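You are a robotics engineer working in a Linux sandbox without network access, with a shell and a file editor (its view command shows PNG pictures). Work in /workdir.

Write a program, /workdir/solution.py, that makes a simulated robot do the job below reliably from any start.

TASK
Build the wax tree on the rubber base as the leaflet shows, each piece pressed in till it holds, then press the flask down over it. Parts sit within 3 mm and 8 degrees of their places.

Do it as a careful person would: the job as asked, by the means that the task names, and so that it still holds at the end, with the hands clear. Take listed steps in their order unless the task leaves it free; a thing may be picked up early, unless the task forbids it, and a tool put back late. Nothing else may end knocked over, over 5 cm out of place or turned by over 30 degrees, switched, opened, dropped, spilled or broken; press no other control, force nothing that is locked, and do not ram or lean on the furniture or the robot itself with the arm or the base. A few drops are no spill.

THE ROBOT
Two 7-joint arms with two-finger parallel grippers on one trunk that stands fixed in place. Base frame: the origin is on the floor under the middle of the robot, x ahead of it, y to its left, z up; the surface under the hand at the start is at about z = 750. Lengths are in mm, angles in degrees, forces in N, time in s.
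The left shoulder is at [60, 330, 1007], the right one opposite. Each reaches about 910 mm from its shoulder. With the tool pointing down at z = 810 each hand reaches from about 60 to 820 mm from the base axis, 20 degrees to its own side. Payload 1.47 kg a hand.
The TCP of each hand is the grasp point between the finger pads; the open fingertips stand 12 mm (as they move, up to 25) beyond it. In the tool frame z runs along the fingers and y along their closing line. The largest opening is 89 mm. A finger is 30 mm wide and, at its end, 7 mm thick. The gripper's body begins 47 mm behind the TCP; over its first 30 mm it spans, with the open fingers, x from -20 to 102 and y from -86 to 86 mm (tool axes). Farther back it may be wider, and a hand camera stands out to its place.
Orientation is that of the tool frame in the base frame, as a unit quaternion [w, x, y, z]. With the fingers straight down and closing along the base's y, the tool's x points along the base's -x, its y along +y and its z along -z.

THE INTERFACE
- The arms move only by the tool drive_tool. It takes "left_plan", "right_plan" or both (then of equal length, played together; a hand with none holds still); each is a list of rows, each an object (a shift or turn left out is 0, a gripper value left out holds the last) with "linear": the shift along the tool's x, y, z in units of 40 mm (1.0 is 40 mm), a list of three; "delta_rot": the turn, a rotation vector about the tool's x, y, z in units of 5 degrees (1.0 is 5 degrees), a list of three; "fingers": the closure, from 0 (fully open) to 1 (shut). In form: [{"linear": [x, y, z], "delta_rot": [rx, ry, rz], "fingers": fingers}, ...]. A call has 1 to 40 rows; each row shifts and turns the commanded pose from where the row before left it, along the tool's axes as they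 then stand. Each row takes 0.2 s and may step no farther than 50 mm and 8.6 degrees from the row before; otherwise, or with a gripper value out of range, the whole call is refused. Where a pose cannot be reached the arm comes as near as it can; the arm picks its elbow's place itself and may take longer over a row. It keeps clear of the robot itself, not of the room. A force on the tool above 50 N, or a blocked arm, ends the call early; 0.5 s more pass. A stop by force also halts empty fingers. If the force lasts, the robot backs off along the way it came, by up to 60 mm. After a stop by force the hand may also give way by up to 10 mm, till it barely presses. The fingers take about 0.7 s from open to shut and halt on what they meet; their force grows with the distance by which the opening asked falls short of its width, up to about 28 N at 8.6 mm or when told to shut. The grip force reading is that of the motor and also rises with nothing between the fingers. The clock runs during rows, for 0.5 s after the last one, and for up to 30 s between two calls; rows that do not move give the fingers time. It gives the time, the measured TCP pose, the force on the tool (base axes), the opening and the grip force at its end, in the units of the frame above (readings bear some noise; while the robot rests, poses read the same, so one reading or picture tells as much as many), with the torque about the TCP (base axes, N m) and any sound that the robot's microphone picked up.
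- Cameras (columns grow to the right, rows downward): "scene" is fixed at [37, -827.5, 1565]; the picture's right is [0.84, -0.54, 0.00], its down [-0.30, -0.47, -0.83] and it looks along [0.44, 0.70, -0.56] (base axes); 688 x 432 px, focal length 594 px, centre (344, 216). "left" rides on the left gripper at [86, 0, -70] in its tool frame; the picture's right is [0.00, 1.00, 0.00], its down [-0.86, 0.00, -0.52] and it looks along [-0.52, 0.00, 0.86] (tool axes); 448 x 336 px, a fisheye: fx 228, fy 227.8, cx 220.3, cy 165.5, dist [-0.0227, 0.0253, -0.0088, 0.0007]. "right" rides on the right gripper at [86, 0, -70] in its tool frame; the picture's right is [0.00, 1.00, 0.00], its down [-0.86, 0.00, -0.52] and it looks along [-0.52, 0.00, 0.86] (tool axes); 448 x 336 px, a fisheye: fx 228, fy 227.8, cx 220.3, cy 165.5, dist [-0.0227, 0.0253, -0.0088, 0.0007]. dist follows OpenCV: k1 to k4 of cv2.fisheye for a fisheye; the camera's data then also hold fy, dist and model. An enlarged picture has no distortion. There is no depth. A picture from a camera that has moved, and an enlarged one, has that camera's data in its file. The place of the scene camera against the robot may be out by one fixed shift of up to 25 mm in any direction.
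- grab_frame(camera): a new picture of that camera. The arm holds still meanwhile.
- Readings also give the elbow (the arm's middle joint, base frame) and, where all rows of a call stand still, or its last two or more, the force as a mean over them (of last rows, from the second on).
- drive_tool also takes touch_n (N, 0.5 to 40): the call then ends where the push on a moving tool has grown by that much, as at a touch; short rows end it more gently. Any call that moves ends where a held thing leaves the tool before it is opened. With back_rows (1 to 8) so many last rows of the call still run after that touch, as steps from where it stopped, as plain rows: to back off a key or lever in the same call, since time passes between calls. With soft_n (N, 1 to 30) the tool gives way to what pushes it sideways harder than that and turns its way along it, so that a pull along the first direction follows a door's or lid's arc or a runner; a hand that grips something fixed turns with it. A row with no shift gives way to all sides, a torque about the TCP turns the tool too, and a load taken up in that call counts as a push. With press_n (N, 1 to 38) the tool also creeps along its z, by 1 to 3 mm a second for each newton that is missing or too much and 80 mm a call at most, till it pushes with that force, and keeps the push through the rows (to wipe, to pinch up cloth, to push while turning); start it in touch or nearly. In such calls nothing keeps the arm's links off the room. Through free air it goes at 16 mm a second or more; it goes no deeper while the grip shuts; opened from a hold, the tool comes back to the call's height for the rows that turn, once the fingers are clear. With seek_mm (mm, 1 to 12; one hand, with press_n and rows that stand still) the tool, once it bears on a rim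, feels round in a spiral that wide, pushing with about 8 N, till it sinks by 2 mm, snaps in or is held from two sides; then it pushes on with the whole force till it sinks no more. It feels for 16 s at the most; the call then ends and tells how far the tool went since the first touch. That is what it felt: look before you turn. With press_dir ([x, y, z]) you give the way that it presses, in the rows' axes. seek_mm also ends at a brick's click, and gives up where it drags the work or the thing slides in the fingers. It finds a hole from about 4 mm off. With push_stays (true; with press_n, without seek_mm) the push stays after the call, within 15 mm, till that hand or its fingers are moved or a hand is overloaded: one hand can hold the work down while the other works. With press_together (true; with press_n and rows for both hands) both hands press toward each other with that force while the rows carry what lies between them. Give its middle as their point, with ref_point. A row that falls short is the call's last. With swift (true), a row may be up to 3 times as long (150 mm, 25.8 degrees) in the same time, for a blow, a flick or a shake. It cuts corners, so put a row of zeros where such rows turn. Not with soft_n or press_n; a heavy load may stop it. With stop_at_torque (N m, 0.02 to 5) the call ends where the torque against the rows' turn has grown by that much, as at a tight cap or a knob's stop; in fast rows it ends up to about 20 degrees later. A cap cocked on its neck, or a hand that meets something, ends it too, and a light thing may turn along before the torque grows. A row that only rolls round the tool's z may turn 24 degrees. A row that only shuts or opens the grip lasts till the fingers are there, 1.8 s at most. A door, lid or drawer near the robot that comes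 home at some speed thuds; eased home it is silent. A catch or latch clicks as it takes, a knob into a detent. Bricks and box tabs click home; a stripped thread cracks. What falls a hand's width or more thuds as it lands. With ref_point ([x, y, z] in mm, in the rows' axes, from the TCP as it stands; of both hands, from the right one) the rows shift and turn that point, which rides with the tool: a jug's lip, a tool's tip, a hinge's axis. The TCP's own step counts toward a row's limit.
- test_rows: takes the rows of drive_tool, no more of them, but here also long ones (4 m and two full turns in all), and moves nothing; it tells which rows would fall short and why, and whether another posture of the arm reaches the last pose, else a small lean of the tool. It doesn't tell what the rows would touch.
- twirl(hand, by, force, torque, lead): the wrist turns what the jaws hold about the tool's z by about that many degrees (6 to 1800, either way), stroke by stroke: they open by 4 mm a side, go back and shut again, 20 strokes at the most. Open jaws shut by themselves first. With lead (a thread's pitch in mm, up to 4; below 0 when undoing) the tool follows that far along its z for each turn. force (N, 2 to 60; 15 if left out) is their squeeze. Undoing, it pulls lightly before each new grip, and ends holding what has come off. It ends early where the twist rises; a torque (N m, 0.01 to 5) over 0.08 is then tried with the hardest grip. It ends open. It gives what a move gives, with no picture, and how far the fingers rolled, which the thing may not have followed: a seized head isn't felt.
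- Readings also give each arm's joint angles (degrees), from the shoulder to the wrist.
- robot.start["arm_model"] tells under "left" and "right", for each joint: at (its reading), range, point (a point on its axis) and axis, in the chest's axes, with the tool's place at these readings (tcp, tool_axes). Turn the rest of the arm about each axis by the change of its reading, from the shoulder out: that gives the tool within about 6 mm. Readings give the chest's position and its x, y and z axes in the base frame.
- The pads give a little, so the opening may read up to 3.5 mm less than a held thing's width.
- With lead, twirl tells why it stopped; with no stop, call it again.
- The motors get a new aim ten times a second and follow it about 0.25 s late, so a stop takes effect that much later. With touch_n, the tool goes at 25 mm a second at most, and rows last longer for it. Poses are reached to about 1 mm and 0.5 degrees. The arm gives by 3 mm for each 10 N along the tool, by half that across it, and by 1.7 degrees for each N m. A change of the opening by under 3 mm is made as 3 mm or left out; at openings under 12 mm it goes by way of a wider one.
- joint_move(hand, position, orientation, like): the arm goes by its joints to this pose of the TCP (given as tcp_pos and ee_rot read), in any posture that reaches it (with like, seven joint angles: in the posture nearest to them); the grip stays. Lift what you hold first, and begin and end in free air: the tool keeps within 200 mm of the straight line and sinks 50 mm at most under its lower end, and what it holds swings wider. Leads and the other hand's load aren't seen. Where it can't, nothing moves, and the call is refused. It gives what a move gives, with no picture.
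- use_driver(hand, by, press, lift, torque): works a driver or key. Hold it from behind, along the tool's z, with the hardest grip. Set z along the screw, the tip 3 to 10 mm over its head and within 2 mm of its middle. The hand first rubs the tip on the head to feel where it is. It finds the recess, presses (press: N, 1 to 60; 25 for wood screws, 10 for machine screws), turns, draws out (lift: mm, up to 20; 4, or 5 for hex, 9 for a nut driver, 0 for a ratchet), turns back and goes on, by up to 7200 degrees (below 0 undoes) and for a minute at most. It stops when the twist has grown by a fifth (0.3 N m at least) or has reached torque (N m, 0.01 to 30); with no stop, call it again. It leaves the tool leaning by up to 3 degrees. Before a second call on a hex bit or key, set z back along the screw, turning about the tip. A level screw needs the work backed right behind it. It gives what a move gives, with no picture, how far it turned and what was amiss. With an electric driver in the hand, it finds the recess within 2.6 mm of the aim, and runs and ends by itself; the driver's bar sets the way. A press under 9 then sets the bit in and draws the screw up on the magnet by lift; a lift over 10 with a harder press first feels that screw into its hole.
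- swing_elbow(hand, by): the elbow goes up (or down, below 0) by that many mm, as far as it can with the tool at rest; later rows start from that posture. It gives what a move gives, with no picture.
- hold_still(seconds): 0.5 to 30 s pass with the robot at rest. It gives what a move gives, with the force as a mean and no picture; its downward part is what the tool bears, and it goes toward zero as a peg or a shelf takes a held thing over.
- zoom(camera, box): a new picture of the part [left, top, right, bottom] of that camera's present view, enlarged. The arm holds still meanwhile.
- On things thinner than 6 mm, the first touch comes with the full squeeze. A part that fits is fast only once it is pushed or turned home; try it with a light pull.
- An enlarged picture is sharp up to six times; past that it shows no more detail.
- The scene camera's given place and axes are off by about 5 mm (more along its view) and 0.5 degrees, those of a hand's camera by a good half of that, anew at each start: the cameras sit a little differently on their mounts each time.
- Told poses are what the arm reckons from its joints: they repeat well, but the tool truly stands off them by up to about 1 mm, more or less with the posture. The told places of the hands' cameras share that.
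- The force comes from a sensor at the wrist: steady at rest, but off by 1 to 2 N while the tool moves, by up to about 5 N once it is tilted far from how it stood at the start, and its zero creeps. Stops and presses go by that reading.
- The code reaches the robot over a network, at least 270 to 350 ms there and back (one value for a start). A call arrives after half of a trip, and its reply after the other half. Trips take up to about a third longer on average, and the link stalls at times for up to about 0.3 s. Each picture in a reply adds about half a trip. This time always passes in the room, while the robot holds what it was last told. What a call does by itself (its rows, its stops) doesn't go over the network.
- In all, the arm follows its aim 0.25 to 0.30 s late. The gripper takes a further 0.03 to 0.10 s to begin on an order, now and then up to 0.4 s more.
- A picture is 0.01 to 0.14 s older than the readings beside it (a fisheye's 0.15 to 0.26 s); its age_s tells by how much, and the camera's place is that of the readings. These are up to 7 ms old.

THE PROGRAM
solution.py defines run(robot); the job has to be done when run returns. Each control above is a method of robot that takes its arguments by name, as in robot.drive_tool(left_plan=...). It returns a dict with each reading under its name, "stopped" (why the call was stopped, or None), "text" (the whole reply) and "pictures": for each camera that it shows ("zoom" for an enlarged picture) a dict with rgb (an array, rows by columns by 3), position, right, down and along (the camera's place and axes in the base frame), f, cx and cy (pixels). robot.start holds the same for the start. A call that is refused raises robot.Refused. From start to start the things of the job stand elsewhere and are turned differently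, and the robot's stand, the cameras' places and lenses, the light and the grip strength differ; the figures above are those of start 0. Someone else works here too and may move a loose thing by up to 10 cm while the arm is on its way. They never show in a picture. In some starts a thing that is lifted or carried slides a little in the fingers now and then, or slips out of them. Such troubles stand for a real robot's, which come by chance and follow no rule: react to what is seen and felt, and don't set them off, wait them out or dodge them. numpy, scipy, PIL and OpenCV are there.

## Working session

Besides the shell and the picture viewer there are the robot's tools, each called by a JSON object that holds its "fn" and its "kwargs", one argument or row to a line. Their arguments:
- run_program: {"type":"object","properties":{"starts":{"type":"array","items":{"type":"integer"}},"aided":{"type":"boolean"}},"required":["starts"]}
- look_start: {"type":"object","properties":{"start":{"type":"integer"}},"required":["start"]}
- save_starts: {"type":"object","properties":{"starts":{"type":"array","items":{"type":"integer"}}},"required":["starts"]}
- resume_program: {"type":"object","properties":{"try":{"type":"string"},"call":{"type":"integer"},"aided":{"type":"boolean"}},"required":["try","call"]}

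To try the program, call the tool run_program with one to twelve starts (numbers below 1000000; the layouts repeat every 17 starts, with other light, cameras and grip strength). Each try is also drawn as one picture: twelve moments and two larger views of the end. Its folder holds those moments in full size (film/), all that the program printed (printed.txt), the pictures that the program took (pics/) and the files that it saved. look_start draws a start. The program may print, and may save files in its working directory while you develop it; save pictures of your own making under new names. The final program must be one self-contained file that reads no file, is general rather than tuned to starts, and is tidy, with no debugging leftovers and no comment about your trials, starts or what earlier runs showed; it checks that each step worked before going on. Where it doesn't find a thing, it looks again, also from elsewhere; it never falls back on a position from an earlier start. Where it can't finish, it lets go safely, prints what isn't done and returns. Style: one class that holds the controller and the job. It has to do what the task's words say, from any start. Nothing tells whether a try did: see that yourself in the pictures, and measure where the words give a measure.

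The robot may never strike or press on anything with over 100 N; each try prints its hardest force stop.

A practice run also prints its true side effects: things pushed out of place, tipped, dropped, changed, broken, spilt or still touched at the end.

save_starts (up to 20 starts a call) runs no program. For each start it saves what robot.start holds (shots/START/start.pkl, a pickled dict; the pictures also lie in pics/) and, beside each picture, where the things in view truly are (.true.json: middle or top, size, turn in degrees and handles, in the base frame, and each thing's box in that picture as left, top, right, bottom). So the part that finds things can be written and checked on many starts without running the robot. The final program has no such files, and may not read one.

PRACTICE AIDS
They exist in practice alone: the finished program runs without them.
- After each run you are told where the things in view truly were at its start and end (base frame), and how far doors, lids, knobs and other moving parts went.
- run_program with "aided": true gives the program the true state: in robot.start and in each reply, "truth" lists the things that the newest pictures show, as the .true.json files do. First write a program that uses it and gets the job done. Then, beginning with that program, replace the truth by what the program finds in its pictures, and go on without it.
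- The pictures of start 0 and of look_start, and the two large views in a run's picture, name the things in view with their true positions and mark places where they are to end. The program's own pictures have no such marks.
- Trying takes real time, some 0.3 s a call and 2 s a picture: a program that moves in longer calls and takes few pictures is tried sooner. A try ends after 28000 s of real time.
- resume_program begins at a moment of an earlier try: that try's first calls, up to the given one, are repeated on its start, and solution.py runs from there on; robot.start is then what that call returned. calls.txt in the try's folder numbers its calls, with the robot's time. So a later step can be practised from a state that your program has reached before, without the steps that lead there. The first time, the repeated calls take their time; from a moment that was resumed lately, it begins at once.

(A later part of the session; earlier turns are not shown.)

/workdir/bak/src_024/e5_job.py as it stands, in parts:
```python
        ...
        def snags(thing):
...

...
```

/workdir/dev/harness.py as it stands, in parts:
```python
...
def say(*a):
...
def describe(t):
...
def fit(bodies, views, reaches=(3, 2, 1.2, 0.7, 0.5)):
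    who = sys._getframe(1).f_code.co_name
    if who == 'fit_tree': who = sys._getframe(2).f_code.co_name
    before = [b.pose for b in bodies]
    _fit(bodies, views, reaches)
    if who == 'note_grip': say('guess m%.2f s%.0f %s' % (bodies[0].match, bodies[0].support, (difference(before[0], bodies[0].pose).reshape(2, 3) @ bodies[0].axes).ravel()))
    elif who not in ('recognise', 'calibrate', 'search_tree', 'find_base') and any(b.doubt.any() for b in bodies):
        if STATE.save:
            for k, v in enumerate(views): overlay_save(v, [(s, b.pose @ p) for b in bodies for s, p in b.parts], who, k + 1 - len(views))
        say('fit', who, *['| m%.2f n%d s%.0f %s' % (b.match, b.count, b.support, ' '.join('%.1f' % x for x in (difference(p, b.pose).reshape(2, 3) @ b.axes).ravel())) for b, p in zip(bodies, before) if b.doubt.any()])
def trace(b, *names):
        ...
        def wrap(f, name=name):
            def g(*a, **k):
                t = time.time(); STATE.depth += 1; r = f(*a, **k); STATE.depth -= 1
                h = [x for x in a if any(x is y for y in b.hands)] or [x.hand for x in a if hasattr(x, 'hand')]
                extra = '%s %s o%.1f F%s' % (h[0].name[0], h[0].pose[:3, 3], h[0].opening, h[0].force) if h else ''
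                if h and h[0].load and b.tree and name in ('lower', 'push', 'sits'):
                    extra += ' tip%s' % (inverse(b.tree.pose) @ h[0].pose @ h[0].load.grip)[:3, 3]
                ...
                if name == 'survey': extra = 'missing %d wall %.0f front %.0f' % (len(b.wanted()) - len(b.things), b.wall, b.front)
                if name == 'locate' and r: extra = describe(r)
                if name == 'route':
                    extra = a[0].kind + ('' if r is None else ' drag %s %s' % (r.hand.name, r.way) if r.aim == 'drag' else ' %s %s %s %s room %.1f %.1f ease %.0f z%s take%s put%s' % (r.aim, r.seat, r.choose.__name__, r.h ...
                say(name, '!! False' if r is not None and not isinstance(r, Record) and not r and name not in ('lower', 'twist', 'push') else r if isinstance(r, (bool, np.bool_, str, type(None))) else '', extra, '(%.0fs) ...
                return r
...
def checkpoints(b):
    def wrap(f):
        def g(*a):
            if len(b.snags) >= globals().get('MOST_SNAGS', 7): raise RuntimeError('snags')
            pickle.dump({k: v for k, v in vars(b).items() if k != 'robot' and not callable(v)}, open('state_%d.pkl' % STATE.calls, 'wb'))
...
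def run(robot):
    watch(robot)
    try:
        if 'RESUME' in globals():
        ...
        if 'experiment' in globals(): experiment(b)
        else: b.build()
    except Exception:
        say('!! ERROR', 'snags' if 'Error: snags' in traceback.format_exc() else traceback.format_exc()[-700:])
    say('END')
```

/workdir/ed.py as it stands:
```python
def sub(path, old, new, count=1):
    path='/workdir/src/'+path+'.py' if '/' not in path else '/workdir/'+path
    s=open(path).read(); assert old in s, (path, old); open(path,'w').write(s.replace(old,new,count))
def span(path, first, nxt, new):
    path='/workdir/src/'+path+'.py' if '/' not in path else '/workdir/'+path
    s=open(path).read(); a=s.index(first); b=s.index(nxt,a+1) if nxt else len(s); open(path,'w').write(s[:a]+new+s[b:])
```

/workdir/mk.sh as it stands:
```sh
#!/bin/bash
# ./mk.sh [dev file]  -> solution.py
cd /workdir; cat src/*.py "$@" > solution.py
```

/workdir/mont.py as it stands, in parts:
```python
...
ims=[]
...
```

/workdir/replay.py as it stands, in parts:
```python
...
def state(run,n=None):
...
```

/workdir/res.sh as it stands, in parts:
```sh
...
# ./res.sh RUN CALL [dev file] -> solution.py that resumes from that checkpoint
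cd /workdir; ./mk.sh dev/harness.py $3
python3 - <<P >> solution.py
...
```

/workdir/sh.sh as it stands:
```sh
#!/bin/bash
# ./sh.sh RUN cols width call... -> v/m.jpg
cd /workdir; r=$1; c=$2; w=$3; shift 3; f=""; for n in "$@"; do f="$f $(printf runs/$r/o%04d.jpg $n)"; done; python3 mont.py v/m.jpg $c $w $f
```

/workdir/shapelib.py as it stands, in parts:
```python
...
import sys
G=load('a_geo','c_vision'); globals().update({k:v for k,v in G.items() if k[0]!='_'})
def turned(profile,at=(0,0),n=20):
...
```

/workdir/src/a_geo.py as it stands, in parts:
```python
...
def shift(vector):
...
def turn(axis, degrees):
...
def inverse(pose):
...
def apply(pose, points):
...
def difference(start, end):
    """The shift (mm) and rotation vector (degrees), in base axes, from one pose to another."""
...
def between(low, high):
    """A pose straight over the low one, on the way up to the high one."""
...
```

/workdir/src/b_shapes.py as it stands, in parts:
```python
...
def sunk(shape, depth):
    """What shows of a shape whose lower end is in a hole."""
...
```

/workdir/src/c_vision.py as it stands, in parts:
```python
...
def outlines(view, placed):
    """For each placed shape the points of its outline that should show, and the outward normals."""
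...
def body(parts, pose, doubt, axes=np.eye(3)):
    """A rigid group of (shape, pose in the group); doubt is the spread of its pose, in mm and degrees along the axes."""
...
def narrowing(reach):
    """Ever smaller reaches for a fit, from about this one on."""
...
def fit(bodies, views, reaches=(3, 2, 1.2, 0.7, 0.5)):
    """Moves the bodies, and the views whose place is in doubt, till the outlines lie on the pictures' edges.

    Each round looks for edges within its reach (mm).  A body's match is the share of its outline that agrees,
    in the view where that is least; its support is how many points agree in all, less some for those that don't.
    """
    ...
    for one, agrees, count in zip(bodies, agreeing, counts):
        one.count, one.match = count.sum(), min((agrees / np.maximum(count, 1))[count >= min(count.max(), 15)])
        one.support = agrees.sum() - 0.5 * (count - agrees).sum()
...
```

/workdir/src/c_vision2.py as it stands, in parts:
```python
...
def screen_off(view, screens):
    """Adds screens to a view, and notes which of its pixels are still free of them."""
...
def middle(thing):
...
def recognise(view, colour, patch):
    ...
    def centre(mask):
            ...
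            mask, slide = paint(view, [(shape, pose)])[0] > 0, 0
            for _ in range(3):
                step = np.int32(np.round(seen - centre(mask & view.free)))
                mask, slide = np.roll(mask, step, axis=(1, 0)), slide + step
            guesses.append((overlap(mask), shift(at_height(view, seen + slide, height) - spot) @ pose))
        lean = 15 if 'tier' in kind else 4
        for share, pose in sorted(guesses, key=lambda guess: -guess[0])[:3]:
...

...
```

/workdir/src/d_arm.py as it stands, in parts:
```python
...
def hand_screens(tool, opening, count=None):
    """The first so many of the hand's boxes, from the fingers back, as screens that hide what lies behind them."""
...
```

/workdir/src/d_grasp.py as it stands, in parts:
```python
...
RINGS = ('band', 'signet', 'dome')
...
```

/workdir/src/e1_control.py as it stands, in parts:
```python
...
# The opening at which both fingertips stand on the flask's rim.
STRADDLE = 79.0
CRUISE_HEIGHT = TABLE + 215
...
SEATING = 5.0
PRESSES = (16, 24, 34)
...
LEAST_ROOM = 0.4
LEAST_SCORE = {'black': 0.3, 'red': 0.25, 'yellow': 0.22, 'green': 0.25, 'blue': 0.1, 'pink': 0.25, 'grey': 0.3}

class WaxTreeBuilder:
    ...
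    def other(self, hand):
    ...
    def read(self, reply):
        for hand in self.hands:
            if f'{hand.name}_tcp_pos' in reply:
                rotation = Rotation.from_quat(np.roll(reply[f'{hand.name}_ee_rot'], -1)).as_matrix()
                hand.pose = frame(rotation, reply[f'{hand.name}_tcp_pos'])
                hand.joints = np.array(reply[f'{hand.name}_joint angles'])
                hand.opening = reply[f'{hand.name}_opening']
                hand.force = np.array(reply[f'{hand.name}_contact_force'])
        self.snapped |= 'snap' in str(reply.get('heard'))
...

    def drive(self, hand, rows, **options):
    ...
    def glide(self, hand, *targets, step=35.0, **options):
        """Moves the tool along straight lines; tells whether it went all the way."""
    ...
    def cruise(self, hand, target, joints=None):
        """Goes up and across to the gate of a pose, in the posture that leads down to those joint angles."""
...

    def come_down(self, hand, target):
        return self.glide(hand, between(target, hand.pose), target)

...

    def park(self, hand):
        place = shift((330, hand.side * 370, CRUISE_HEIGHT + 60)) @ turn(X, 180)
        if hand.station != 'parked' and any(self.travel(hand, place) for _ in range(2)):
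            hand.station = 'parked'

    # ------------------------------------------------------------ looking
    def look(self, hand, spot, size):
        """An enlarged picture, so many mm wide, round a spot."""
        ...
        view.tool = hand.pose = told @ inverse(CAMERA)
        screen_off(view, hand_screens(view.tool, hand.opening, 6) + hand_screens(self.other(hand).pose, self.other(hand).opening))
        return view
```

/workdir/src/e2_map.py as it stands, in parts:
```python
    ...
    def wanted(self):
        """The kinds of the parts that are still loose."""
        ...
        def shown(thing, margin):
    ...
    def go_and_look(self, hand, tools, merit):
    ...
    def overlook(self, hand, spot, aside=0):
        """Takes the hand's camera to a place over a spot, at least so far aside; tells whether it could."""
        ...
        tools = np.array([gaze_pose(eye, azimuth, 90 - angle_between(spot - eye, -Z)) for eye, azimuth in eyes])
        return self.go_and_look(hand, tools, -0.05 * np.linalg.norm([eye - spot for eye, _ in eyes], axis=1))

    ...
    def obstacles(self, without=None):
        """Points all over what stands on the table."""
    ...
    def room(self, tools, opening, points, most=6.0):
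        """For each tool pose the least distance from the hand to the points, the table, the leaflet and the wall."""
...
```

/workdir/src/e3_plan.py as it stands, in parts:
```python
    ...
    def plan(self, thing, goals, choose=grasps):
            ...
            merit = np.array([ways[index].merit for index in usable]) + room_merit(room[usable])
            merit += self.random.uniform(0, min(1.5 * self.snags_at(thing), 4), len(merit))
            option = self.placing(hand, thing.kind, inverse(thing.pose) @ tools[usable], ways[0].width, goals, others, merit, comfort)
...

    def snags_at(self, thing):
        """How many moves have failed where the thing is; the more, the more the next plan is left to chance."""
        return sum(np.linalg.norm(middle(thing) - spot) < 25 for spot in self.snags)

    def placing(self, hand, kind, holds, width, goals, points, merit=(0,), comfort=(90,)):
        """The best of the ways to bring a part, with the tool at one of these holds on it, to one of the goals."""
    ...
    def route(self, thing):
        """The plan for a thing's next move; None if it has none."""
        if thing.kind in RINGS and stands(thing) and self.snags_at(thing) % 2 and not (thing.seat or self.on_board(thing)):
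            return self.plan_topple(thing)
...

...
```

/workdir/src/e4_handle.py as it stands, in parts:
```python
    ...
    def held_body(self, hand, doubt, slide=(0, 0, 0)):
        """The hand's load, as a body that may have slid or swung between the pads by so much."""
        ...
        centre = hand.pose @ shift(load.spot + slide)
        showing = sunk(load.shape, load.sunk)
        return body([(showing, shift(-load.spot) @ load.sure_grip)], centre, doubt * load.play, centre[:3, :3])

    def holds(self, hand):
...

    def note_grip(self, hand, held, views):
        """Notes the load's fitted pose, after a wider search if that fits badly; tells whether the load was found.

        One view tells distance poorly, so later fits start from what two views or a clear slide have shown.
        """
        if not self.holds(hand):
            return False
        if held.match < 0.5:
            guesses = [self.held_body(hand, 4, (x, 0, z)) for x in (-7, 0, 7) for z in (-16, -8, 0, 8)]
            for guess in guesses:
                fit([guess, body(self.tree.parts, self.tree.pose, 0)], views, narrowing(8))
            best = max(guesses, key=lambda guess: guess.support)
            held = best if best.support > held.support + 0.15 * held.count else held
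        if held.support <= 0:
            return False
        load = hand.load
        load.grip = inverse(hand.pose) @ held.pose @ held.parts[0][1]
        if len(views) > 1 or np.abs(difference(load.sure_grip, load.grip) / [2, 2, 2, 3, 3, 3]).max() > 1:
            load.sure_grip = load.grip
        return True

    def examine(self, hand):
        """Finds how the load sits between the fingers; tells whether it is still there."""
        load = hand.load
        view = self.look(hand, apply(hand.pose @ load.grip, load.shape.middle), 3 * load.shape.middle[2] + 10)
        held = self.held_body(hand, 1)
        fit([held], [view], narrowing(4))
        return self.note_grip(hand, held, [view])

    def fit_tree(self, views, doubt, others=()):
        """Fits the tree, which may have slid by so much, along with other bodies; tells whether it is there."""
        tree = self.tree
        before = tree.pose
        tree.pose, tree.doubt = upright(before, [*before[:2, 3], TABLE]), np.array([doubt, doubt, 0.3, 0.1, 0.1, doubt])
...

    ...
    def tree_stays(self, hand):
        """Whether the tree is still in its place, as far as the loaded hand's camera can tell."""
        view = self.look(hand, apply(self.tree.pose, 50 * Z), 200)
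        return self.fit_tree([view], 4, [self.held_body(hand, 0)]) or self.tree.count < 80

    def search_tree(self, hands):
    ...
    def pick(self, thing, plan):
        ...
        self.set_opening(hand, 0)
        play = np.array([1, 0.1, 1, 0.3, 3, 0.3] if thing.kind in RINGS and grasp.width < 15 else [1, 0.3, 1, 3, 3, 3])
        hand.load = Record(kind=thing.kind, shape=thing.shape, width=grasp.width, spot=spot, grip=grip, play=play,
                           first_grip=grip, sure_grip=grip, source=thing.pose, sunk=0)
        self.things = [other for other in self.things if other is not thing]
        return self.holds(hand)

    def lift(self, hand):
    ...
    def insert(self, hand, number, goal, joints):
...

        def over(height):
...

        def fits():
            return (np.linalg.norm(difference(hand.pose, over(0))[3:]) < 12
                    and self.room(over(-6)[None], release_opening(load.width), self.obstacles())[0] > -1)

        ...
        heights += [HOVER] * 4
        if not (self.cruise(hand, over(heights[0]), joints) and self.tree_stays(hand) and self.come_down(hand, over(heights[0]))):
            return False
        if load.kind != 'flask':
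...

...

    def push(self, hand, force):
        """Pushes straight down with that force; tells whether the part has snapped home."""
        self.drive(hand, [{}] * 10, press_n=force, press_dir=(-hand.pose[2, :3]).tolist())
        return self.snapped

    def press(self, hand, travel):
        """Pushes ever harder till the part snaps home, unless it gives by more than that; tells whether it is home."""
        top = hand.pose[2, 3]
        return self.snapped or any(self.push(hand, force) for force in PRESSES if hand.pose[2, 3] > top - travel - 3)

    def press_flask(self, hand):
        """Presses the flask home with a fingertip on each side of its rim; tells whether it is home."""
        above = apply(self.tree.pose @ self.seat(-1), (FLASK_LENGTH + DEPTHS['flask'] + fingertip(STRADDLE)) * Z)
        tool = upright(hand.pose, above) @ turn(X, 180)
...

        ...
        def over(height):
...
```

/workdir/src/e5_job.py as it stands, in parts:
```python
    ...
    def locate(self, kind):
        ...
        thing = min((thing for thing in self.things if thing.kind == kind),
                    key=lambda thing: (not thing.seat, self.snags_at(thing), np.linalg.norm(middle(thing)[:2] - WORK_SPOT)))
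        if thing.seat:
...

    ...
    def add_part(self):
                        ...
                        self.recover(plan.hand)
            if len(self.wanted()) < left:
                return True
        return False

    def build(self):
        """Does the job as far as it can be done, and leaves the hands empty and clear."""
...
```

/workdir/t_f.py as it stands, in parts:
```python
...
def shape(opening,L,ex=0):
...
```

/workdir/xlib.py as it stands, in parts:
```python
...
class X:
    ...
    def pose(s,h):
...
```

```bash
cd /workdir; ls runs/028_start20/state_* | sort -t_ -k3 -n | head -4; awk '$1>=78 && $1<=90' runs/028_start20/log2.txt | cut -c1-150; cat > /tmp/t.py <<'E'
from replay import *
b=state('028_start20',42)
th=[t for t in b.things if t.kind=='stem'][0]; print(middle(th))
plan=b.route(th); h=plan.hand; print(plan.there, plan.goal@inverse(th.pose)@plan.grasp.tool)
b.things=[t for t in b.things if t is not th]
b.tree.pose[:2,3]=(655,166)
grip=inverse(plan.grasp.tool)@th.pose
way=b.placing(h,'stem',inverse(grip)[None],12.6,plan.goals,b.obstacles()); print(way.there,way.goal@inverse(grip))
for dz in (0,2.5,5,12): print(dz,b.room((shift(dz*Z)@way.goal@inverse(grip))[None],16.6,b.obstacles()))
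E
PYTHONPATH=.:$PYTHONPATH python3 /tmp/t.py; grep -h "thud\|left the tool\|slip" runs/02[0-8]*/log.txt | cut -c1-200; grep -l "thud\|left the tool" runs/0[12]*/log.txt
```

```text
runs/028_start20/state_38.pkl
runs/028_start20/state_42.pkl
runs/028_start20/state_112.pkl
runs/028_start20/state_148.pkl
78 drive_tool r [658.0, 130.4, 964.9] o88.8 F[0.4, -0.1, -0.7] M[0.07, 0.03, 0.04] 
79 zoom 
80 zoom 
81 drive_tool r [549.5, 70.1, 984.3] o88.3 F[0.7, -0.3, -0.6] M[0.08, 0.07, 0.06] 
82 joint_move r [330.5, -370.0, 1024.7] o88.3 F[0.0, 0.1, -0.8] M[-0.01, -0.01, 0.01] 
83 drive_tool r [329.5, -369.6, 1024.8] o88.8 F[0.2, 0.1, -0.4] M[-0.02, 0.02, 0.01] 
84 joint_move l [557.6, 211.9, 995.6] o12.7 F[0.8, 0.2, 0.1] M[-0.01, 0.04, 0.1] 
85 zoom 
86 drive_tool l [650.3, 143.3, 824.0] o12.7 F[0.7, 0.2, 0.0] M[0.0, 0.04, 0.09] 
87 zoom 
88 drive_tool l [650.1, 143.1, 850.0] o12.7 F[0.6, 0.1, 0.0] M[0.02, 0.03, 0.07] 
89 zoom 
90 drive_tool l [557.3, 211.8, 995.3] o12.7 F[0.6, 0.1, 0.0] M[0.01, 0.03, 0.07] 
[625.68 263.25 756.38]
2.0623648166656494 [[  0.12  -0.97   0.23 648.6 ]
 [ -0.44  -0.25  -0.86 188.28]
 [  0.89   0.    -0.46 796.84]
 [  0.     0.     0.     1.  ]]
1.8198683261871338 [[  0.12  -0.97   0.23 648.6 ]
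 [ -0.44  -0.25  -0.86 188.28]
 [  0.89   0.    -0.46 796.84]
 [  0.     0.     0.     1.  ]]
0 [1.82]
2.5 [3.1]
5 [4.04]
12 [6.]
[594 1069]   !! stopped drive_tool stopped in row 1 (left hand): the held thing left the tool; the commanded pose is now the measured one
[656 1261]   !! stopped drive_tool stopped in row 6 (left hand): the held thing left the tool; the commanded pose is now the measured one
[656 1261]   heard: thud  [('heard', 'thud')]
[356 666]  heard: thud  [('heard', 'thud')]
[615 1180]   !! stopped drive_tool stopped in row 1 (left hand): the held thing left the tool; the commanded pose is now the measured one
[179 386]   !! stopped drive_tool stopped in row 3 (left hand): the held thing left the tool; the commanded pose is now the measured one
[123 265]   !! stopped drive_tool stopped in row 4 (left hand): the held thing left the tool; the commanded pose is now the measured one
[809 1550]     !! stopped drive_tool stopped in row 5 (left hand): the held thing left the tool; the commanded pose is now the measured one
[810 1551]     !! stopped drive_tool stopped in row 1 (left hand): the held thing left the tool; the commanded pose is now the measured one
[830 1592]     !! stopped drive_tool stopped in row 10 (left hand): the held thing left the tool; the commanded pose is now the measured one
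[831 1593]   !! stopped drive_tool stopped in row 1 (left hand): the held thing left the tool; the commanded pose is now the measured one
[950 1866]   !! stopped joint_move stopped (left hand): the held thing left the tool; the commanded pose is now the measured one
[951 1868]  heard: thud  [('heard', 'thud')]
runs/024_start5/log.txt
runs/025_start17/log.txt
runs/025_start19/log.txt
runs/027_start1/log.txt
runs/027_start3/log.txt
runs/028_start19/log.txt
runs/028_start20/log.txt
```

```bash
cd /workdir; awk -F'[][ ]' '$2>=925 && $2<=960' runs/028_start20/log.txt | grep -v guess | cut -c1-170; awk '$1>=944 && $1<=952' runs/028_start20/log2.txt | cut -c1-110; echo; awk -F'[][ ]' '$2>=345 && $2<=358' runs/025_start17/log.txt | grep -v guess | cut -c1-150; echo;  awk -F'[][ ]' '$2>=585 && $2<=596 || $2>=648 && $2<=658' runs/024_start5/log.txt | grep -v guess | cut -c1-150; echo; awk -F'[][ ]' '$2>=608 && $2<=617' runs/025_start19/log.txt | grep -v guess | cut -c1-150
```

```text
[925 1813]  pick True l [637.5 149.5 891. ] o9.2 F[ 0.5  0.3 -0.1] (11s)
[926 1815]  twist True l [632.8 149.4 890.9] o9.2 F[ 0.5  0.2 -0.2] (2s)
[927 1818]    heard: snap 16 [('heard', 'snap')]
[927 1818]   push True l [635.4 147.1 888.8] o9.2 F[-2.8 -0.3 16.2] tip[-17.3 -17.7  88.7] (2s)
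[927 1818]  press True l [635.4 147.1 888.8] o9.2 F[-2.8 -0.3 16.2] (2s)
[930 1822]  fit sight_thing | m0.86 n1005 s798 0.2 0.1 0.2 -0.0 0.1 1.7 | m0.99 n113 s112 0.2 -0.6 -0.2 1.9 -0.4 0.8
[930 1822] move True l [633.  149.5 906.3] o13.5 F[0.5 0.2 0.1] (19s)
[930 1822] === part 14 dome
[935 1832] locate  dome [693.4 316.1 754.9] tilt 79 s0.94 m1.00 (5s)
[935 1832] route  dome table None rough_grasps left room 2.2 6.0 ease 18 z[-0.  0. -1.] take[ 31  55 -43  81  40  59 132] put[ 18  19   0 127   0  33 -99] (2s)
[941 1847]   fit sight_thing | m1.00 n321 s320 0.6 0.7 0.5 2.9 1.9 0.2
[943 1850]   fit sight_thing | m0.95 n312 s290 0.2 -0.2 -0.4 0.5 -0.2 0.1
[945 1855]    touch row 8 
[945 1855]   lower True l [697.6 310.5 775.3] o27.5 F[ 0.5 -0.2  0.6] (1s)
[946 1856]  pick True l [697.6 310.6 775.5] o20.5 F[0.6 0.2 0.4] (11s)
[948 1859]   fit examine | m0.92 n286 s253 -0.2 0.4 0.8 -0.4 -1.8 -3.5
[948 1859]  lift True l [697.5 312.1 800.4] o20.5 F[ 0.4 -0.1 -0.3] (2s)
[950 1866]   !! stopped joint_move stopped (left hand): the held thing left the tool; the commanded pose is now the measured one
[950 1866]  set_down !! False l [548.7 224.8 980.7] o0.0 F[-0.1 -0.2  0.2] (5s)
[950 1866] move !! False l [548.7 224.8 980.7] o0.0 F[-0.1 -0.2  0.2] (19s)
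[951 1868]  heard: thud  [('heard', 'thud')]
[952 1870] recover None l [ 549.7  224.1 1011. ] o24.0 F[ 0.5  0.  -0.2] (1s)
[952 1870] === part 14 dome
[957 1875] locate None  (4s)
944 drive_tool l [697.6, 310.5, 776.9] o27.5 F[0.4, -0.1, -0.1] M[0.03, 0.06, -0.03] 
945 drive_tool l [697.6, 310.5, 775.3] o27.5 F[0.5, -0.2, 0.6] M[0.06, 0.08, -0.03] 
946 drive_tool l [697.6, 310.6, 775.5] o20.5 F[0.6, 0.2, 0.4] M[0.04, 0.08, -0.02] 
947 drive_tool l [697.7, 311.8, 800.9] o20.5 F[0.4, -0.1, -0.3] M[0.03, 0.06, -0.03] 
948 zoom 
949 drive_tool l [618.0, 313.1, 990.5] o20.5 F[0.4, -0.1, -0.3] M[0.03, 0.06, -0.02] 
950 joint_move l [548.7, 224.8, 980.7] o0.0 F[-0.1, -0.2, 0.2] M[0.02, 0.01, -0.03] 
951 drive_tool l [549.2, 225.0, 980.5] o24.0 F[0.4, 0.0, -0.2] M[0.02, 0.06, -0.02] 
952 drive_tool l [549.7, 224.1, 1011.0] o24.0 F[0.5, 0.0, -0.2] M[0.02, 0.07, -0.03] 

[345 661]   fit examine | m0.75 n334 -1.6 0.1 0.6 0.0 -1.1 -0.1
[345 661]  lift True l [574.5  85.4 799.7] o20.4 F[-0.3  0.2  0.2] (1s)
[349 668]   fit tree_stays | m0.82 n33 2.7 -1.1 -0.0 0.0 0.0 -0.1
[352 677]   watch None watching eye [-215.   -58.    94.7] (3s)
[354 677]   fit sight_up | m0.66 n677 -3.8 -0.2 0.2 -0.0 -0.0 0.2 | m0.86 n342 -2.4 0.1 1.7 0.7 -1.8 -0.4
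[357 680]   fit sight_up | m0.55 n893 -0.5 -0.5 0.2 -0.1 -0.0 -0.1 | m0.80 n464 -0.4 0.1 0.3 -1.1 -0.5 0.2

[588 1057]   fit sight_thing | m0.99 n276 -0.4 0.5 -0.3 1.3 -12.5 1.3
[590 1061]   fit sight_thing | m0.99 n267 0.2 0.3 -0.5 -0.1 -0.2 -0.1
[592 1066]    touch row 7 
[592 1066]   lower True l [ 443.4 -117.3  777. ] o27.7 F[ 0.1  0.1 -0.6] (0s)
[593 1068]  pick True l [ 444.1 -118.2  781.8] o10.6 F[-0.4  1.3  5.7] (7s)
[594 1069]   !! stopped drive_tool stopped in row 1 (left hand): the held thing left the tool; the commanded pose is now the measured one
[594 1069]  lift !! False l [ 444.6 -118.9  782.6] o0.0 F[0.3 0.1 0.2] (0s)
[594 1069] move !! False l [ 444.6 -118.9  782.6] o0.0 F[0.3 0.1 0.2] (7s)
[596 1072] recover None l [ 443.3 -121.7  812.5] o23.9 F[ 0.1  0.3 -1.4] (1s)
[596 1072] === part 11 signet
[648 1175]   watch None watching eye [ 57.1 214.9  93.4] (2s)
[650 1175]   fit sight_up | m0.77 n1309 0.4 1.3 0.1 0.0 -0.0 0.3 | m0.98 n327 0.5 0.2 -0.6 0.6 -0.7 1.3
[650 1175]  insert !! False r [696.3 130.1 896.2] o20.1 F[ 0.8  0.1 -0.3] (7s)
[652 1179]   fit examine | m0.68 n287 -0.6 -0.1 0.7 -0.4 0.4 -1.3
[652 1179]  lift True r [696.5 130.2 921.3] o20.1 F[ 0.5  0.1 -0.4] (2s)
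[658 1189]   fit tree_stays | m0.90 n213 -0.7 -1.2 -0.0 -0.0 0.0 -0.4

[611 1173]   fit sight_thing | m0.94 n216 -0.1 -1.0 -9.5 -3.8 0.7 0.1
[613 1176]   fit sight_thing | m0.83 n200 0.1 -0.2 -2.4 -0.2 -0.1 -0.2
[615 1180]   !! stopped drive_tool stopped in row 1 (left hand): the held thing left the tool; the commanded pose is now the measured one
[615 1180]  pick !! False l [ 605.5 -117.3  795.2] o0.0 F[1.  0.1 0. ] (5s)
[615 1180] move !! False l [ 605.5 -117.3  795.2] o0.0 F[1.  0.1 0. ] (5s)
[617 1183] recover None l [ 606.  -114.7  825.3] o12.8 F[1.1 0.  0. ] (1s)
[617 1183] === part 7 band
```

```bash
cd /workdir; cat > /tmp/e.py <<'E'
from ed import *
sub('c_vision',"""    Each round looks for edges within its reach (mm).  A body's match is the share of its outline that agrees,
    in the view where that is least; its support is how many points agree in all, less some for those that don't.""",
"""    Each round looks for edges within its reach (mm).  A body's match is the share of its outline that agrees, in all
    or in a view that shows enough of it; its support is how many points agree, less some for those that don't.""")
sub('c_vision',"one.count, one.match = count.sum(), min((agrees / np.maximum(count, 1))[count >= min(count.max(), 15)])",
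 "one.count, one.match = count.sum(), min(agrees.sum() / max(count.sum(), 1), *(agrees + 20) / (count + 20))")
sub('e1_control',"'grey': 0.3}","'grey': 0.35}")
sub('e1_control',"""    def come_down(self, hand, target):
        return self.glide(hand, between(target, hand.pose), target)""","""    def come_down(self, hand, target, **options):
        return self.glide(hand, between(target, hand.pose), target, **options)""")
sub('e1_control',"""    def park(self, hand):
""","""    def park(self, hand):
        \"\"\"Takes a hand out of the way, after one that watches it.\"\"\"
        if self.other(hand).station == 'watching':
            self.park(self.other(hand))
""")
sub('e1_control',"""        screen_off(view, hand_screens(view.tool, hand.opening, 6) + hand_screens(self.other(hand).pose, self.other(hand).opening))
""","""        screen_off(view, hand_screens(view.tool, hand.opening, 6) + hand_screens(self.other(hand).pose, self.other(hand).opening))
        if hand.load and hand.load.by_faces:
            view.screens += [(view.tool @ turn(Z, yaw), (-40, hand.opening / 2 - 0.7, 0), (40, hand.opening / 2 + 1, 40)) for yaw in (0, 180)]
""")
span('e4_handle',"    def note_grip(","    def fit_tree(",'''    def note_grip(self, hand, held, views):
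        """Notes the load's fitted pose, after a wider search if that fits badly; tells whether the load was found.

        One view tells distance poorly, so later fits start from what two views or a clear slide have shown.
        A ring that is held by its faces shows too little of itself to the hand's own camera alone.
        """
        load = hand.load
        if not self.holds(hand) or load.by_faces and len(views) == 1:
            return self.holds(hand)
        if held.match < 0.5:
            guesses = [self.held_body(hand, 4, (x, 0, z)) for x in (-7, 0, 7) for z in (-16, -8, 0, 8)]
            for guess in guesses:
                fit([guess, body(self.tree.parts, self.tree.pose, 0)], views, narrowing(8))
            best = max(guesses, key=lambda guess: guess.support)
            held = best if best.support > max(held.support, 0) + 0.15 * held.count else held
        if held.support <= 0:
            return False
        load.grip = inverse(hand.pose) @ held.pose @ held.parts[0][1]
        if len(views) > 1 or np.abs(difference(load.sure_grip, load.grip) / [2, 2, 2, 3, 3, 3]).max() > 1:
            load.sure_grip = load.grip
        return True

    def examine(self, hand):
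        """Finds how the load sits between the fingers, as far as that shows; tells whether it is still there."""
        load = hand.load
        if self.holds(hand) and not load.by_faces:
            view = self.look(hand, apply(hand.pose @ load.grip, load.shape.middle), 3 * load.shape.middle[2] + 10)
            held = self.held_body(hand, 1)
            fit([held], [view], narrowing(4))
            self.note_grip(hand, held, [view])
        return self.holds(hand)

''')
sub('e4_handle',"""        return self.fit_tree([view], 4, [self.held_body(hand, 0)]) or self.tree.count < 80
""","""        showing = outlines(view, [(shape, self.tree.pose @ pose) for shape, pose in self.tree.parts])
        return sum(len(points) for points, _ in showing) < 150 or self.fit_tree([view], 4, [self.held_body(hand, 0)])
""")
sub('e4_handle',"""        play = np.array([1, 0.1, 1, 0.3, 3, 0.3] if thing.kind in RINGS and grasp.width < 15 else [1, 0.3, 1, 3, 3, 3])
        hand.load = Record(kind=thing.kind, shape=thing.shape, width=grasp.width, spot=spot, grip=grip, play=play,
                           first_grip=grip, sure_grip=grip, source=thing.pose, sunk=0)""",
"""        hand.load = Record(kind=thing.kind, shape=thing.shape, width=grasp.width, by_faces=thing.kind in RINGS and grasp.width < 15,
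                           spot=spot, grip=grip, first_grip=grip, sure_grip=grip, source=thing.pose, sunk=0)""")
sub('e4_handle',"""        showing = sunk(load.shape, load.sunk)
        return body([(showing, shift(-load.spot) @ load.sure_grip)], centre, doubt * load.play, centre[:3, :3])""",
"""        play = np.array([1, 0.1, 1, 0.3, 3, 0.3] if load.by_faces else [1, 0.3, 1, 3, 3, 3])
        return body([(sunk(load.shape, load.sunk), shift(-load.spot) @ load.sure_grip)], centre, doubt * play, centre[:3, :3])""")
sub('e4_handle',"self.obstacles())[0] > -1)","self.obstacles())[0] > -3)")
sub('e4_handle',"""        if not (self.cruise(hand, over(heights[0]), joints) and self.tree_stays(hand) and self.come_down(hand, over(heights[0]))):""",
"""        if not (self.cruise(hand, over(heights[0]), joints) and self.tree_stays(hand)
                and self.come_down(hand, over(heights[0]), touch_n=2 * SEATING)):""")
sub('e4_handle',"""        self.drive(hand, [{}] * 10, press_n=force, press_dir=(-hand.pose[2, :3]).tolist())
        return self.snapped
""","""        for _ in range(3):
            if not self.drive(hand, [{}] * 10, press_n=force, press_dir=(-hand.pose[2, :3]).tolist())['stopped'] or self.snapped:
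                break
        return self.snapped
""")
sub('e2_map',"""        return self.go_and_look(hand, tools, -0.05 * np.linalg.norm([eye - spot for eye, _ in eyes], axis=1))""",
"""        merit = self.random.uniform(0, 8 * self.snags_at(spot), len(eyes)) - 0.05 * np.linalg.norm([eye - spot for eye, _ in eyes], axis=1)
        return self.go_and_look(hand, tools, merit)""")
sub('e3_plan',"""    def snags_at(self, thing):
        \"\"\"How many moves have failed where the thing is; the more, the more the next plan is left to chance.\"\"\"
        return sum(np.linalg.norm(middle(thing) - spot) < 25 for spot in self.snags)""","""    def snags_at(self, spot):
        \"\"\"How often something has failed at a spot; the more often, the more the next plan is left to chance.\"\"\"
        return sum(np.linalg.norm(spot - other) < 25 for other in self.snags)""")
sub('e3_plan',"1.5 * self.snags_at(thing)","1.5 * self.snags_at(middle(thing))")
sub('e3_plan',"self.snags_at(thing) % 2","self.snags_at(middle(thing)) % 2")
sub('e5_job',"self.snags_at(thing), np","self.snags_at(middle(thing)), np")
sub('e5_job',"""        self.things = [other for other in self.things if other is not thing]
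        return None""","""        self.things = [other for other in self.things if other is not thing]
        self.snags.append(spot)
        return None""")
sub('e5_job',"""            if len(self.wanted()) < left:
""","""            if len(self.wanted()) < left:
                self.things = [thing for thing in self.things if thing.kind in self.wanted()]
""")
E
PYTHONPATH=.:$PYTHONPATH python3 /tmp/e.py; grep -n "snags_at" src/*; awk -F'[][ ]' '$2>=800' runs/028_start19/log.txt | grep -v guess | cut -c1-170
```

```text
src/e2_map.py:131:        merit = self.random.uniform(0, 8 * self.snags_at(spot), len(eyes)) - 0.05 * np.linalg.norm([eye - spot for eye, _ in eyes], axis=1)
src/e3_plan.py:17:            merit += self.random.uniform(0, min(1.5 * self.snags_at(middle(thing)), 4), len(merit))
src/e3_plan.py:24:    def snags_at(self, spot):
src/e3_plan.py:128:        if thing.kind in RINGS and stands(thing) and self.snags_at(middle(thing)) % 2 and not (thing.seat or self.on_board(thing)):
src/e5_job.py:7:                    key=lambda thing: (not thing.seat, self.snags_at(middle(thing)), np.linalg.norm(middle(thing)[:2] - WORK_SPOT)))
[800 1530]   lower False l [728.5 289.2 912.4] o6.4 F[ 1.   0.8 -2.9] tip[ 0.4 -0.3  9.2] (3s)
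[801 1530]   fit sight_up | m0.99 n139 s136 0.0 -0.1 -0.0 -0.0 0.0 0.1 | m0.71 n0 s0 0.5 0.8 1.1 -0.1 -0.2 -2.4
[801 1530]   sits True l [728.4 288.8 912.2] o6.4 F[ 1.   0.8 -2.9] tip[ 0.3 -0.4  9.4] (0s)
[801 1530]  insert True l [728.4 288.8 912.2] o6.4 F[ 1.   0.8 -2.9] (40s)
[807 1545]    touch row 22
[807 1545]   lower True l [755.1 257.3 924.9] o79.2 F[0.8 0.4 1.4] (2s)
[808 1548]    push False l [754.8 259.  924.4] o78.0 F[-3.   2.6 15.8] (3s)
[809 1550]     !! stopped drive_tool stopped in row 5 (left hand): the held thing left the tool; the commanded pose is now the measured one
[809 1550]    push False l [754.7 262.9 918.4] o80.4 F[-0.8  0.6  3. ] (2s)
[810 1551]     !! stopped drive_tool stopped in row 1 (left hand): the held thing left the tool; the commanded pose is now the measured one
[810 1551]    push False l [753.6 263.8 920.5] o79.2 F[0.5 1.2 0.7] (1s)
[810 1551]   press !! False l [753.6 263.8 920.5] o79.2 F[0.5 1.2 0.7] (6s)
[811 1553]  press_flask !! False l [754.3 258.7 947.6] o79.6 F[0.8 0.8 0.4] (12s)
[812 1553]  fit sight_thing | m1.00 n53 s53 0.2 -0.2 0.0 0.0 0.0 0.0 | m1.10 n0 s0 0.2 -0.4 -0.2 -0.1 0.7 0.2
[812 1553] move !! False l [754.4 258.5 947.8] o79.6 F[0.8 0.8 0.4] (76s)
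[812 1553] recover None l [754.4 258.5 947.8] o79.6 F[0.8 0.8 0.4] (0s)
[812 1553] === part 15 flask
[812 1553] locate  flask [755.8 256.4 834.5] tilt 0 s0.00 m1.10 (0s)
[812 1553] route  flask home 15 grasps left room 6.0 6.0 ease 23 z[ 0.2  0.1 -1. ] take[ -21   39   38   81  -39   59 -118] put[ -21   39   38   81  -39   59 -118] (1s)
[817 1562]   fit sight_thing | m0.98 n61 s60 -0.1 0.1 -0.0 -0.0 0.0 0.0 | m1.09 n0 s0 0.6 -0.4 -1.3 -0.3 0.4 -0.1
[819 1565]   fit sight_thing | m1.00 n41 s41 -0.0 0.0 -0.0 -0.0 -0.0 -0.0 | m1.04 n0 s0 0.5 -0.3 -1.3 -0.2 0.6 0.3
[821 1570]  pick True l [728.8 290.2 912. ] o6.4 F[0.7 0.5 1.2] (10s)
[822 1571]  twist True l [728.8 290.2 912. ] o6.4 F[0.6 0.3 1.1] (1s)
[828 1585]    touch row 22
[828 1585]   lower True l [755.6 256.5 925.1] o79.6 F[0.7 0.4 1.5] (3s)
[829 1588]    push False l [755.7 258.3 924.6] o78.4 F[-3.1  1.9 16.7] (3s)
[830 1592]     !! stopped drive_tool stopped in row 10 (left hand): the held thing left the tool; the commanded pose is now the measured one
[830 1592]     heard: snap 24 [('heard', 'snap')]
[830 1592]    push True l [753.2 262.2 918.2] o80.4 F[-2.4  0.3  3.9] (4s)
[830 1592]   press True l [753.2 262.2 918.2] o80.4 F[-2.4  0.3  3.9] (7s)
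[831 1593]   !! stopped drive_tool stopped in row 1 (left hand): the held thing left the tool; the commanded pose is now the measured one
[832 1595]  press_flask True l [753.9 257.  948.3] o78.8 F[1.5 0.1 0.1] (14s)
[833 1595]  fit sight_thing | m0.96 n55 s52 0.5 -0.9 -0.0 0.0 0.0 0.0 | m0.99 n0 s0 0.2 -0.6 -0.2 0.3 0.6 -0.1
[833 1595] move True l [753.7 256.6 949.3] o78.8 F[1.5 0.1 0.1] (28s)
[836 1602] END
```

```bash
cd /workdir; cat > /tmp/e.py <<'E'
from ed import *
span('e4_handle',"    def push(","    def press_flask(",'''    def push(self, hand, force):
        """Pushes straight down with that force; tells whether the push ran its course."""
        return not self.drive(hand, [{}] * 10, press_n=force, press_dir=(-hand.pose[2, :3]).tolist())['stopped']

    def press(self, hand, travel):
        """Pushes ever harder till the part snaps home, unless it gives by more than that; tells whether it is home."""
        top = hand.pose[2, 3]
        for force in PRESSES:
            if self.snapped or hand.pose[2, 3] < top - travel - 3 or not self.push(hand, force):
                break
        return self.snapped

''')
sub('e1_control',"STRADDLE = 79.0","STRADDLE = 76.0")
sub('e5_job',"""        for hand in self.hands:
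            self.park(hand)
        if self.wanted():
            print('Not done; still to be put in:', ', '.join(self.wanted()))
        else:
            print('The tree is built and the flask is pressed down over it.')
""","""        for hand in self.hands:
            self.park(hand)
        if self.wanted():
            print('Not done; still to be put in:', ', '.join(self.wanted()))
        else:
            print('The tree is built and the flask is pressed down over it.')
""")
sub('dev/harness.py',"        else: b.build()\n","""        else: b.build()
        h = b.hands[0]; c = apply(b.tree.pose, 90 * Z)
        if b.overlook(h, c, aside=130): b.look(h, c, 300)
""")
sub('dev/harness.py',"if who == 'note_grip': say('guess","if who == 'note_grip': LOG2.write('guess")
sub('dev/harness.py',"""@ bodies[0].axes).ravel()))
""","""@ bodies[0].axes).ravel()) + '\\n')
""")
sub('dev/harness.py',"if name == 'locate' and r: extra = describe(r)","if name == 'locate' and r: extra = describe(r)\n                if name == 'push': extra += ' %d N' % a[1]")
sub('dev/harness.py',"('lower', 'twist', 'push')","('lower', 'twist')")
sub('dev/harness.py',"globals().get('MOST_SNAGS', 7)","globals().get('MOST_SNAGS', 9)")
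E
PYTHONPATH=.:$PYTHONPATH python3 /tmp/e.py; awk -F'[][ ]' '$2>=195 && $2<=212 || $2>=331 && $2<=364 || $2>=493 && $2<=519|| $2>=624 && $2<=640' runs/028_start23/log.txt | grep -v "guess\|touch\|lower" | cut -c1-170
```

```text
[195 389]  set_down True l [545.5 206.4 824.6] o12.9 F[ 0.  -0.1  0.4] (15s)
[195 389] recover None l [545.5 206.4 824.6] o12.9 F[ 0.  -0.1  0.4] (15s)
[195 389] === part 3 band
[200 396] locate  band [545.3 200.1 766.9] tilt 1 s0.69 m0.93 (4s)
[200 396] route  band home 3 grasps left room 3.5 0.9 ease 25 z[-0.  0. -1.] take[ 15  21   0 120   0  39 -68] put[ 19  31   0  96   0  52 -69] (2s)
[205 408]   fit sight_thing | m0.81 n223 s158 -1.5 -2.4 -5.1 7.8 1.9 0.3
[207 412]   fit sight_thing | m0.65 n190 s91 0.1 0.2 0.1 -0.7 -0.6 2.0
[209 416]  pick !! False l [544.1 201.2 795.2] o0.0 F[ 0.  -0.3  0. ] (6s)
[209 416] move !! False l [544.1 201.2 795.2] o0.0 F[ 0.  -0.3  0. ] (6s)
[211 419] recover None l [543.3 205.5 824.7] o12.9 F[ 0.4 -0.5  0.1] (1s)
[211 419] === part 3 band
[331 658]  fit sight_thing | m0.86 n706 s558 0.0 0.1 0.3 0.1 -0.0 1.5 | m0.82 n142 s104 1.2 0.1 -0.0 -0.8 -0.4 1.3
[331 658] move True l [596.1  84.5 854.9] o12.9 F[-0.3 -0.1  0.6] (76s)
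[331 658] === part 6 band
[338 673] locate  band [ 569.  -179.9  766.9] tilt 0 s0.70 m0.93 (6s)
[338 673] route  band home 6 grasps left room 3.5 3.1 ease 25 z[-0.  -0.3 -1. ] take[50 53 -4 69 -9 47 52] put[ 14  20   0 114  21  43 -91] (1s)
[345 688]   fit sight_thing | m0.93 n230 s208 0.0 -0.0 -3.9 1.3 9.9 1.0
[347 691]   fit sight_thing | m0.78 n222 s150 -0.3 -0.7 -0.4 -0.9 -0.1 -1.2
[349 695]  pick !! False l [ 562.1 -180.4  794.5] o0.0 F[0.2 0.8 0.6] (9s)
[349 695] move !! False l [ 562.1 -180.4  794.5] o0.0 F[0.2 0.8 0.6] (9s)
[351 698] recover None l [ 551.2 -180.1  822.7] o12.9 F[0.2 0.1 0.8] (1s)
[351 698] === part 6 band
[356 706] locate  band [545.2 198.7 766.9] tilt 0 s0.68 m0.92 (4s)
[356 706] route  band drag left [39.8  4.3  0. ] (1s)
[363 729]  drag True l [563.9 210.3 816.3] o0.0 F[ 0.5  0.  -0.2] (8s)
[363 729] move True l [563.9 210.3 816.3] o0.0 F[ 0.5  0.  -0.2] (8s)
[363 729] === part 6 band
[493 996]  set_down True l [542.8 219.7 807. ] o24.5 F[0.2 0.  0.5] (13s)
[493 996] move True l [542.8 219.7 807. ] o24.5 F[0.2 0.  0.5] (29s)
[493 996] === part 7 band
[498 1003] locate  band [544.6 219.1 752.8] tilt 88 s0.88 m0.99 (5s)
[498 1003] route  band seat 7 grasps left room 3.7 4.3 ease 8 z[ 0.7  0.7 -0. ] take[ 12  22   0 121   0  35  66] put[ 90  59 -44 108 -56  62 145] (7s)
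[503 1020]   fit sight_thing | m0.90 n316 s270 1.4 1.9 0.7 0.7 -0.9 -0.1
[505 1024]   fit sight_thing | m0.82 n290 s214 0.2 0.1 0.6 -0.0 0.5 0.1
[508 1030]  pick True l [549.7 224.9 775.2] o20.4 F[0.4 0.7 0.7] (10s)
[510 1032]   fit examine | m0.49 n240 s56 0.3 0.1 0.8 4.0 -2.8 0.2
[510 1032]   GRIP True m0.49 [-5.1 -0.1  3.7  3.6 -8.1  0.8]
[510 1032]  lift True l [549.6 225.7 800.6] o20.4 F[0.1 0.5 0. ] (4s)
[510 1032] move !! False l [549.6 225.7 800.6] o20.4 F[0.1 0.5 0. ] (14s)
[514 1042]   fit examine | m0.53 n279 s84 -0.1 0.0 0.2 0.2 -0.2 0.1
[518 1054]  set_down True l [ 543.  -175.1  807.6] o24.5 F[0.5 0.4 0. ] (12s)
[518 1054] recover None l [ 543.  -175.1  807.6] o24.5 F[0.5 0.4 0. ] (13s)
[518 1054] === part 7 band
[624 1238]  fit sight_thing | m0.90 n463 s391 0.1 -0.7 0.1 -0.0 0.0 0.3 | m0.92 n310 s271 -0.2 -1.3 -0.6 0.2 0.3 0.2
[624 1238] move True l [590.1 128.8 900.6] o16.7 F[ 0.7  0.1 -0.5] (44s)
[624 1238] === part 9 signet
[632 1252] locate  signet [482.  155.9 753.7] tilt 84 s0.90 m1.00 (6s)
[632 1252] route  signet seat 9 grasps left room 3.5 1.3 ease 18 z[-0.3 -1.  -0.1] take[ 21  16   0 131   0  31 109] put[  -6   56    0   76   70  100 -135] (10s)
[637 1273]   fit sight_thing | m0.00 n281 s-140 0.0 0.0 0.0 0.0 0.0 0.0
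[637 1273]  pick !! False l [481.9 161.2 819.9] o27.5 F[0.4 0.2 0.1] (5s)
[637 1273] move !! False l [481.9 161.2 819.9] o27.5 F[0.4 0.2 0.1] (5s)
[637 1273] recover None l [481.9 161.2 819.9] o27.5 F[0.4 0.2 0.1] (0s)
[637 1273] === part 9 signet
```

```bash
cd /workdir; ./sh.sh 028_start23 3 600 205 207 347 505 510 637
```

```text
(no output)
```

View /workdir/v/m.jpg

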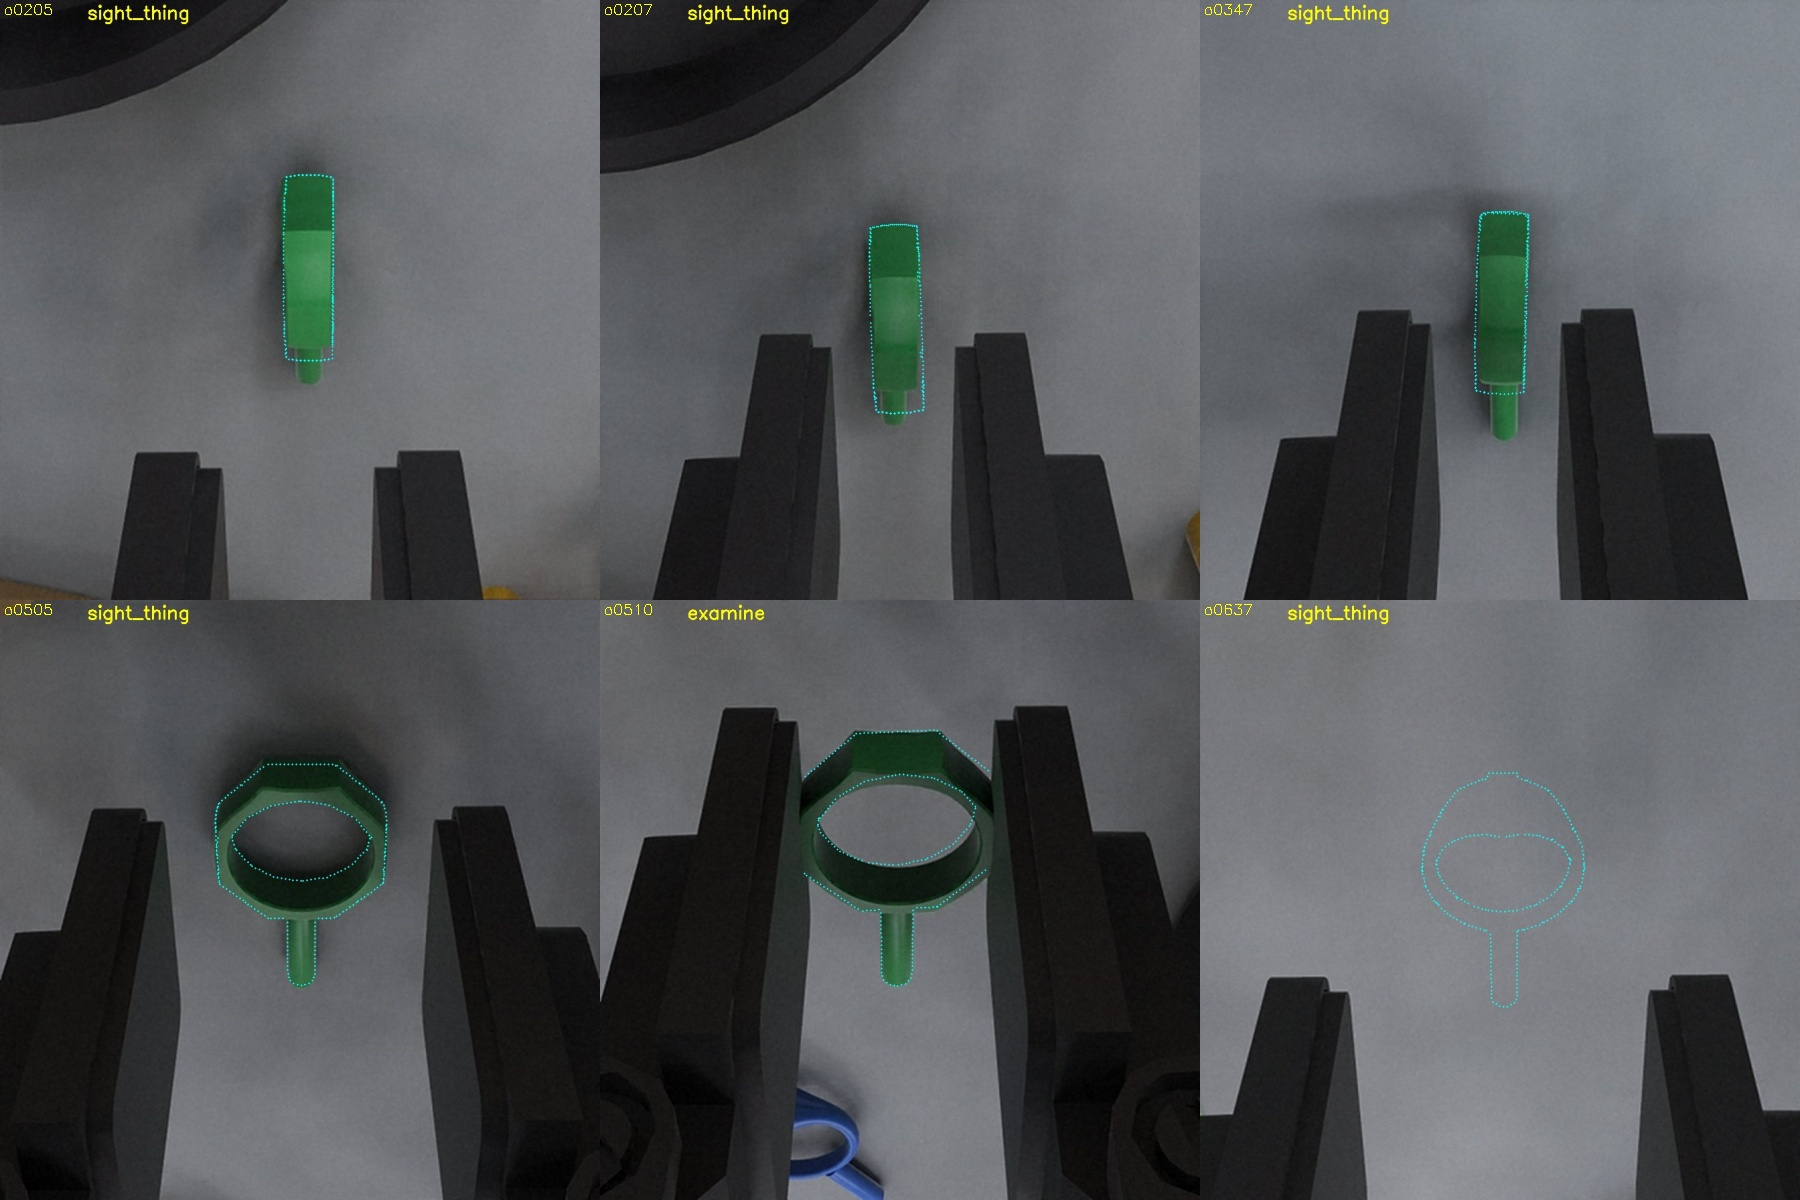

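```bash
cd /workdir; cat > /tmp/e.py <<'E'
from ed import *
sub('e4_handle',"        if held.match < 0.5:\n","        if held.match < 0.5 and len(views) > 1:\n")
sub('e4_handle',"after a wider search if that fits badly;","after a wider search if two views fit it badly;")
E
PYTHONPATH=.:$PYTHONPATH python3 /tmp/e.py; ./mk.sh dev/harness.py; python3 -c "import solution"; cp -r src bak/src_029
```

```text
(no output)
```

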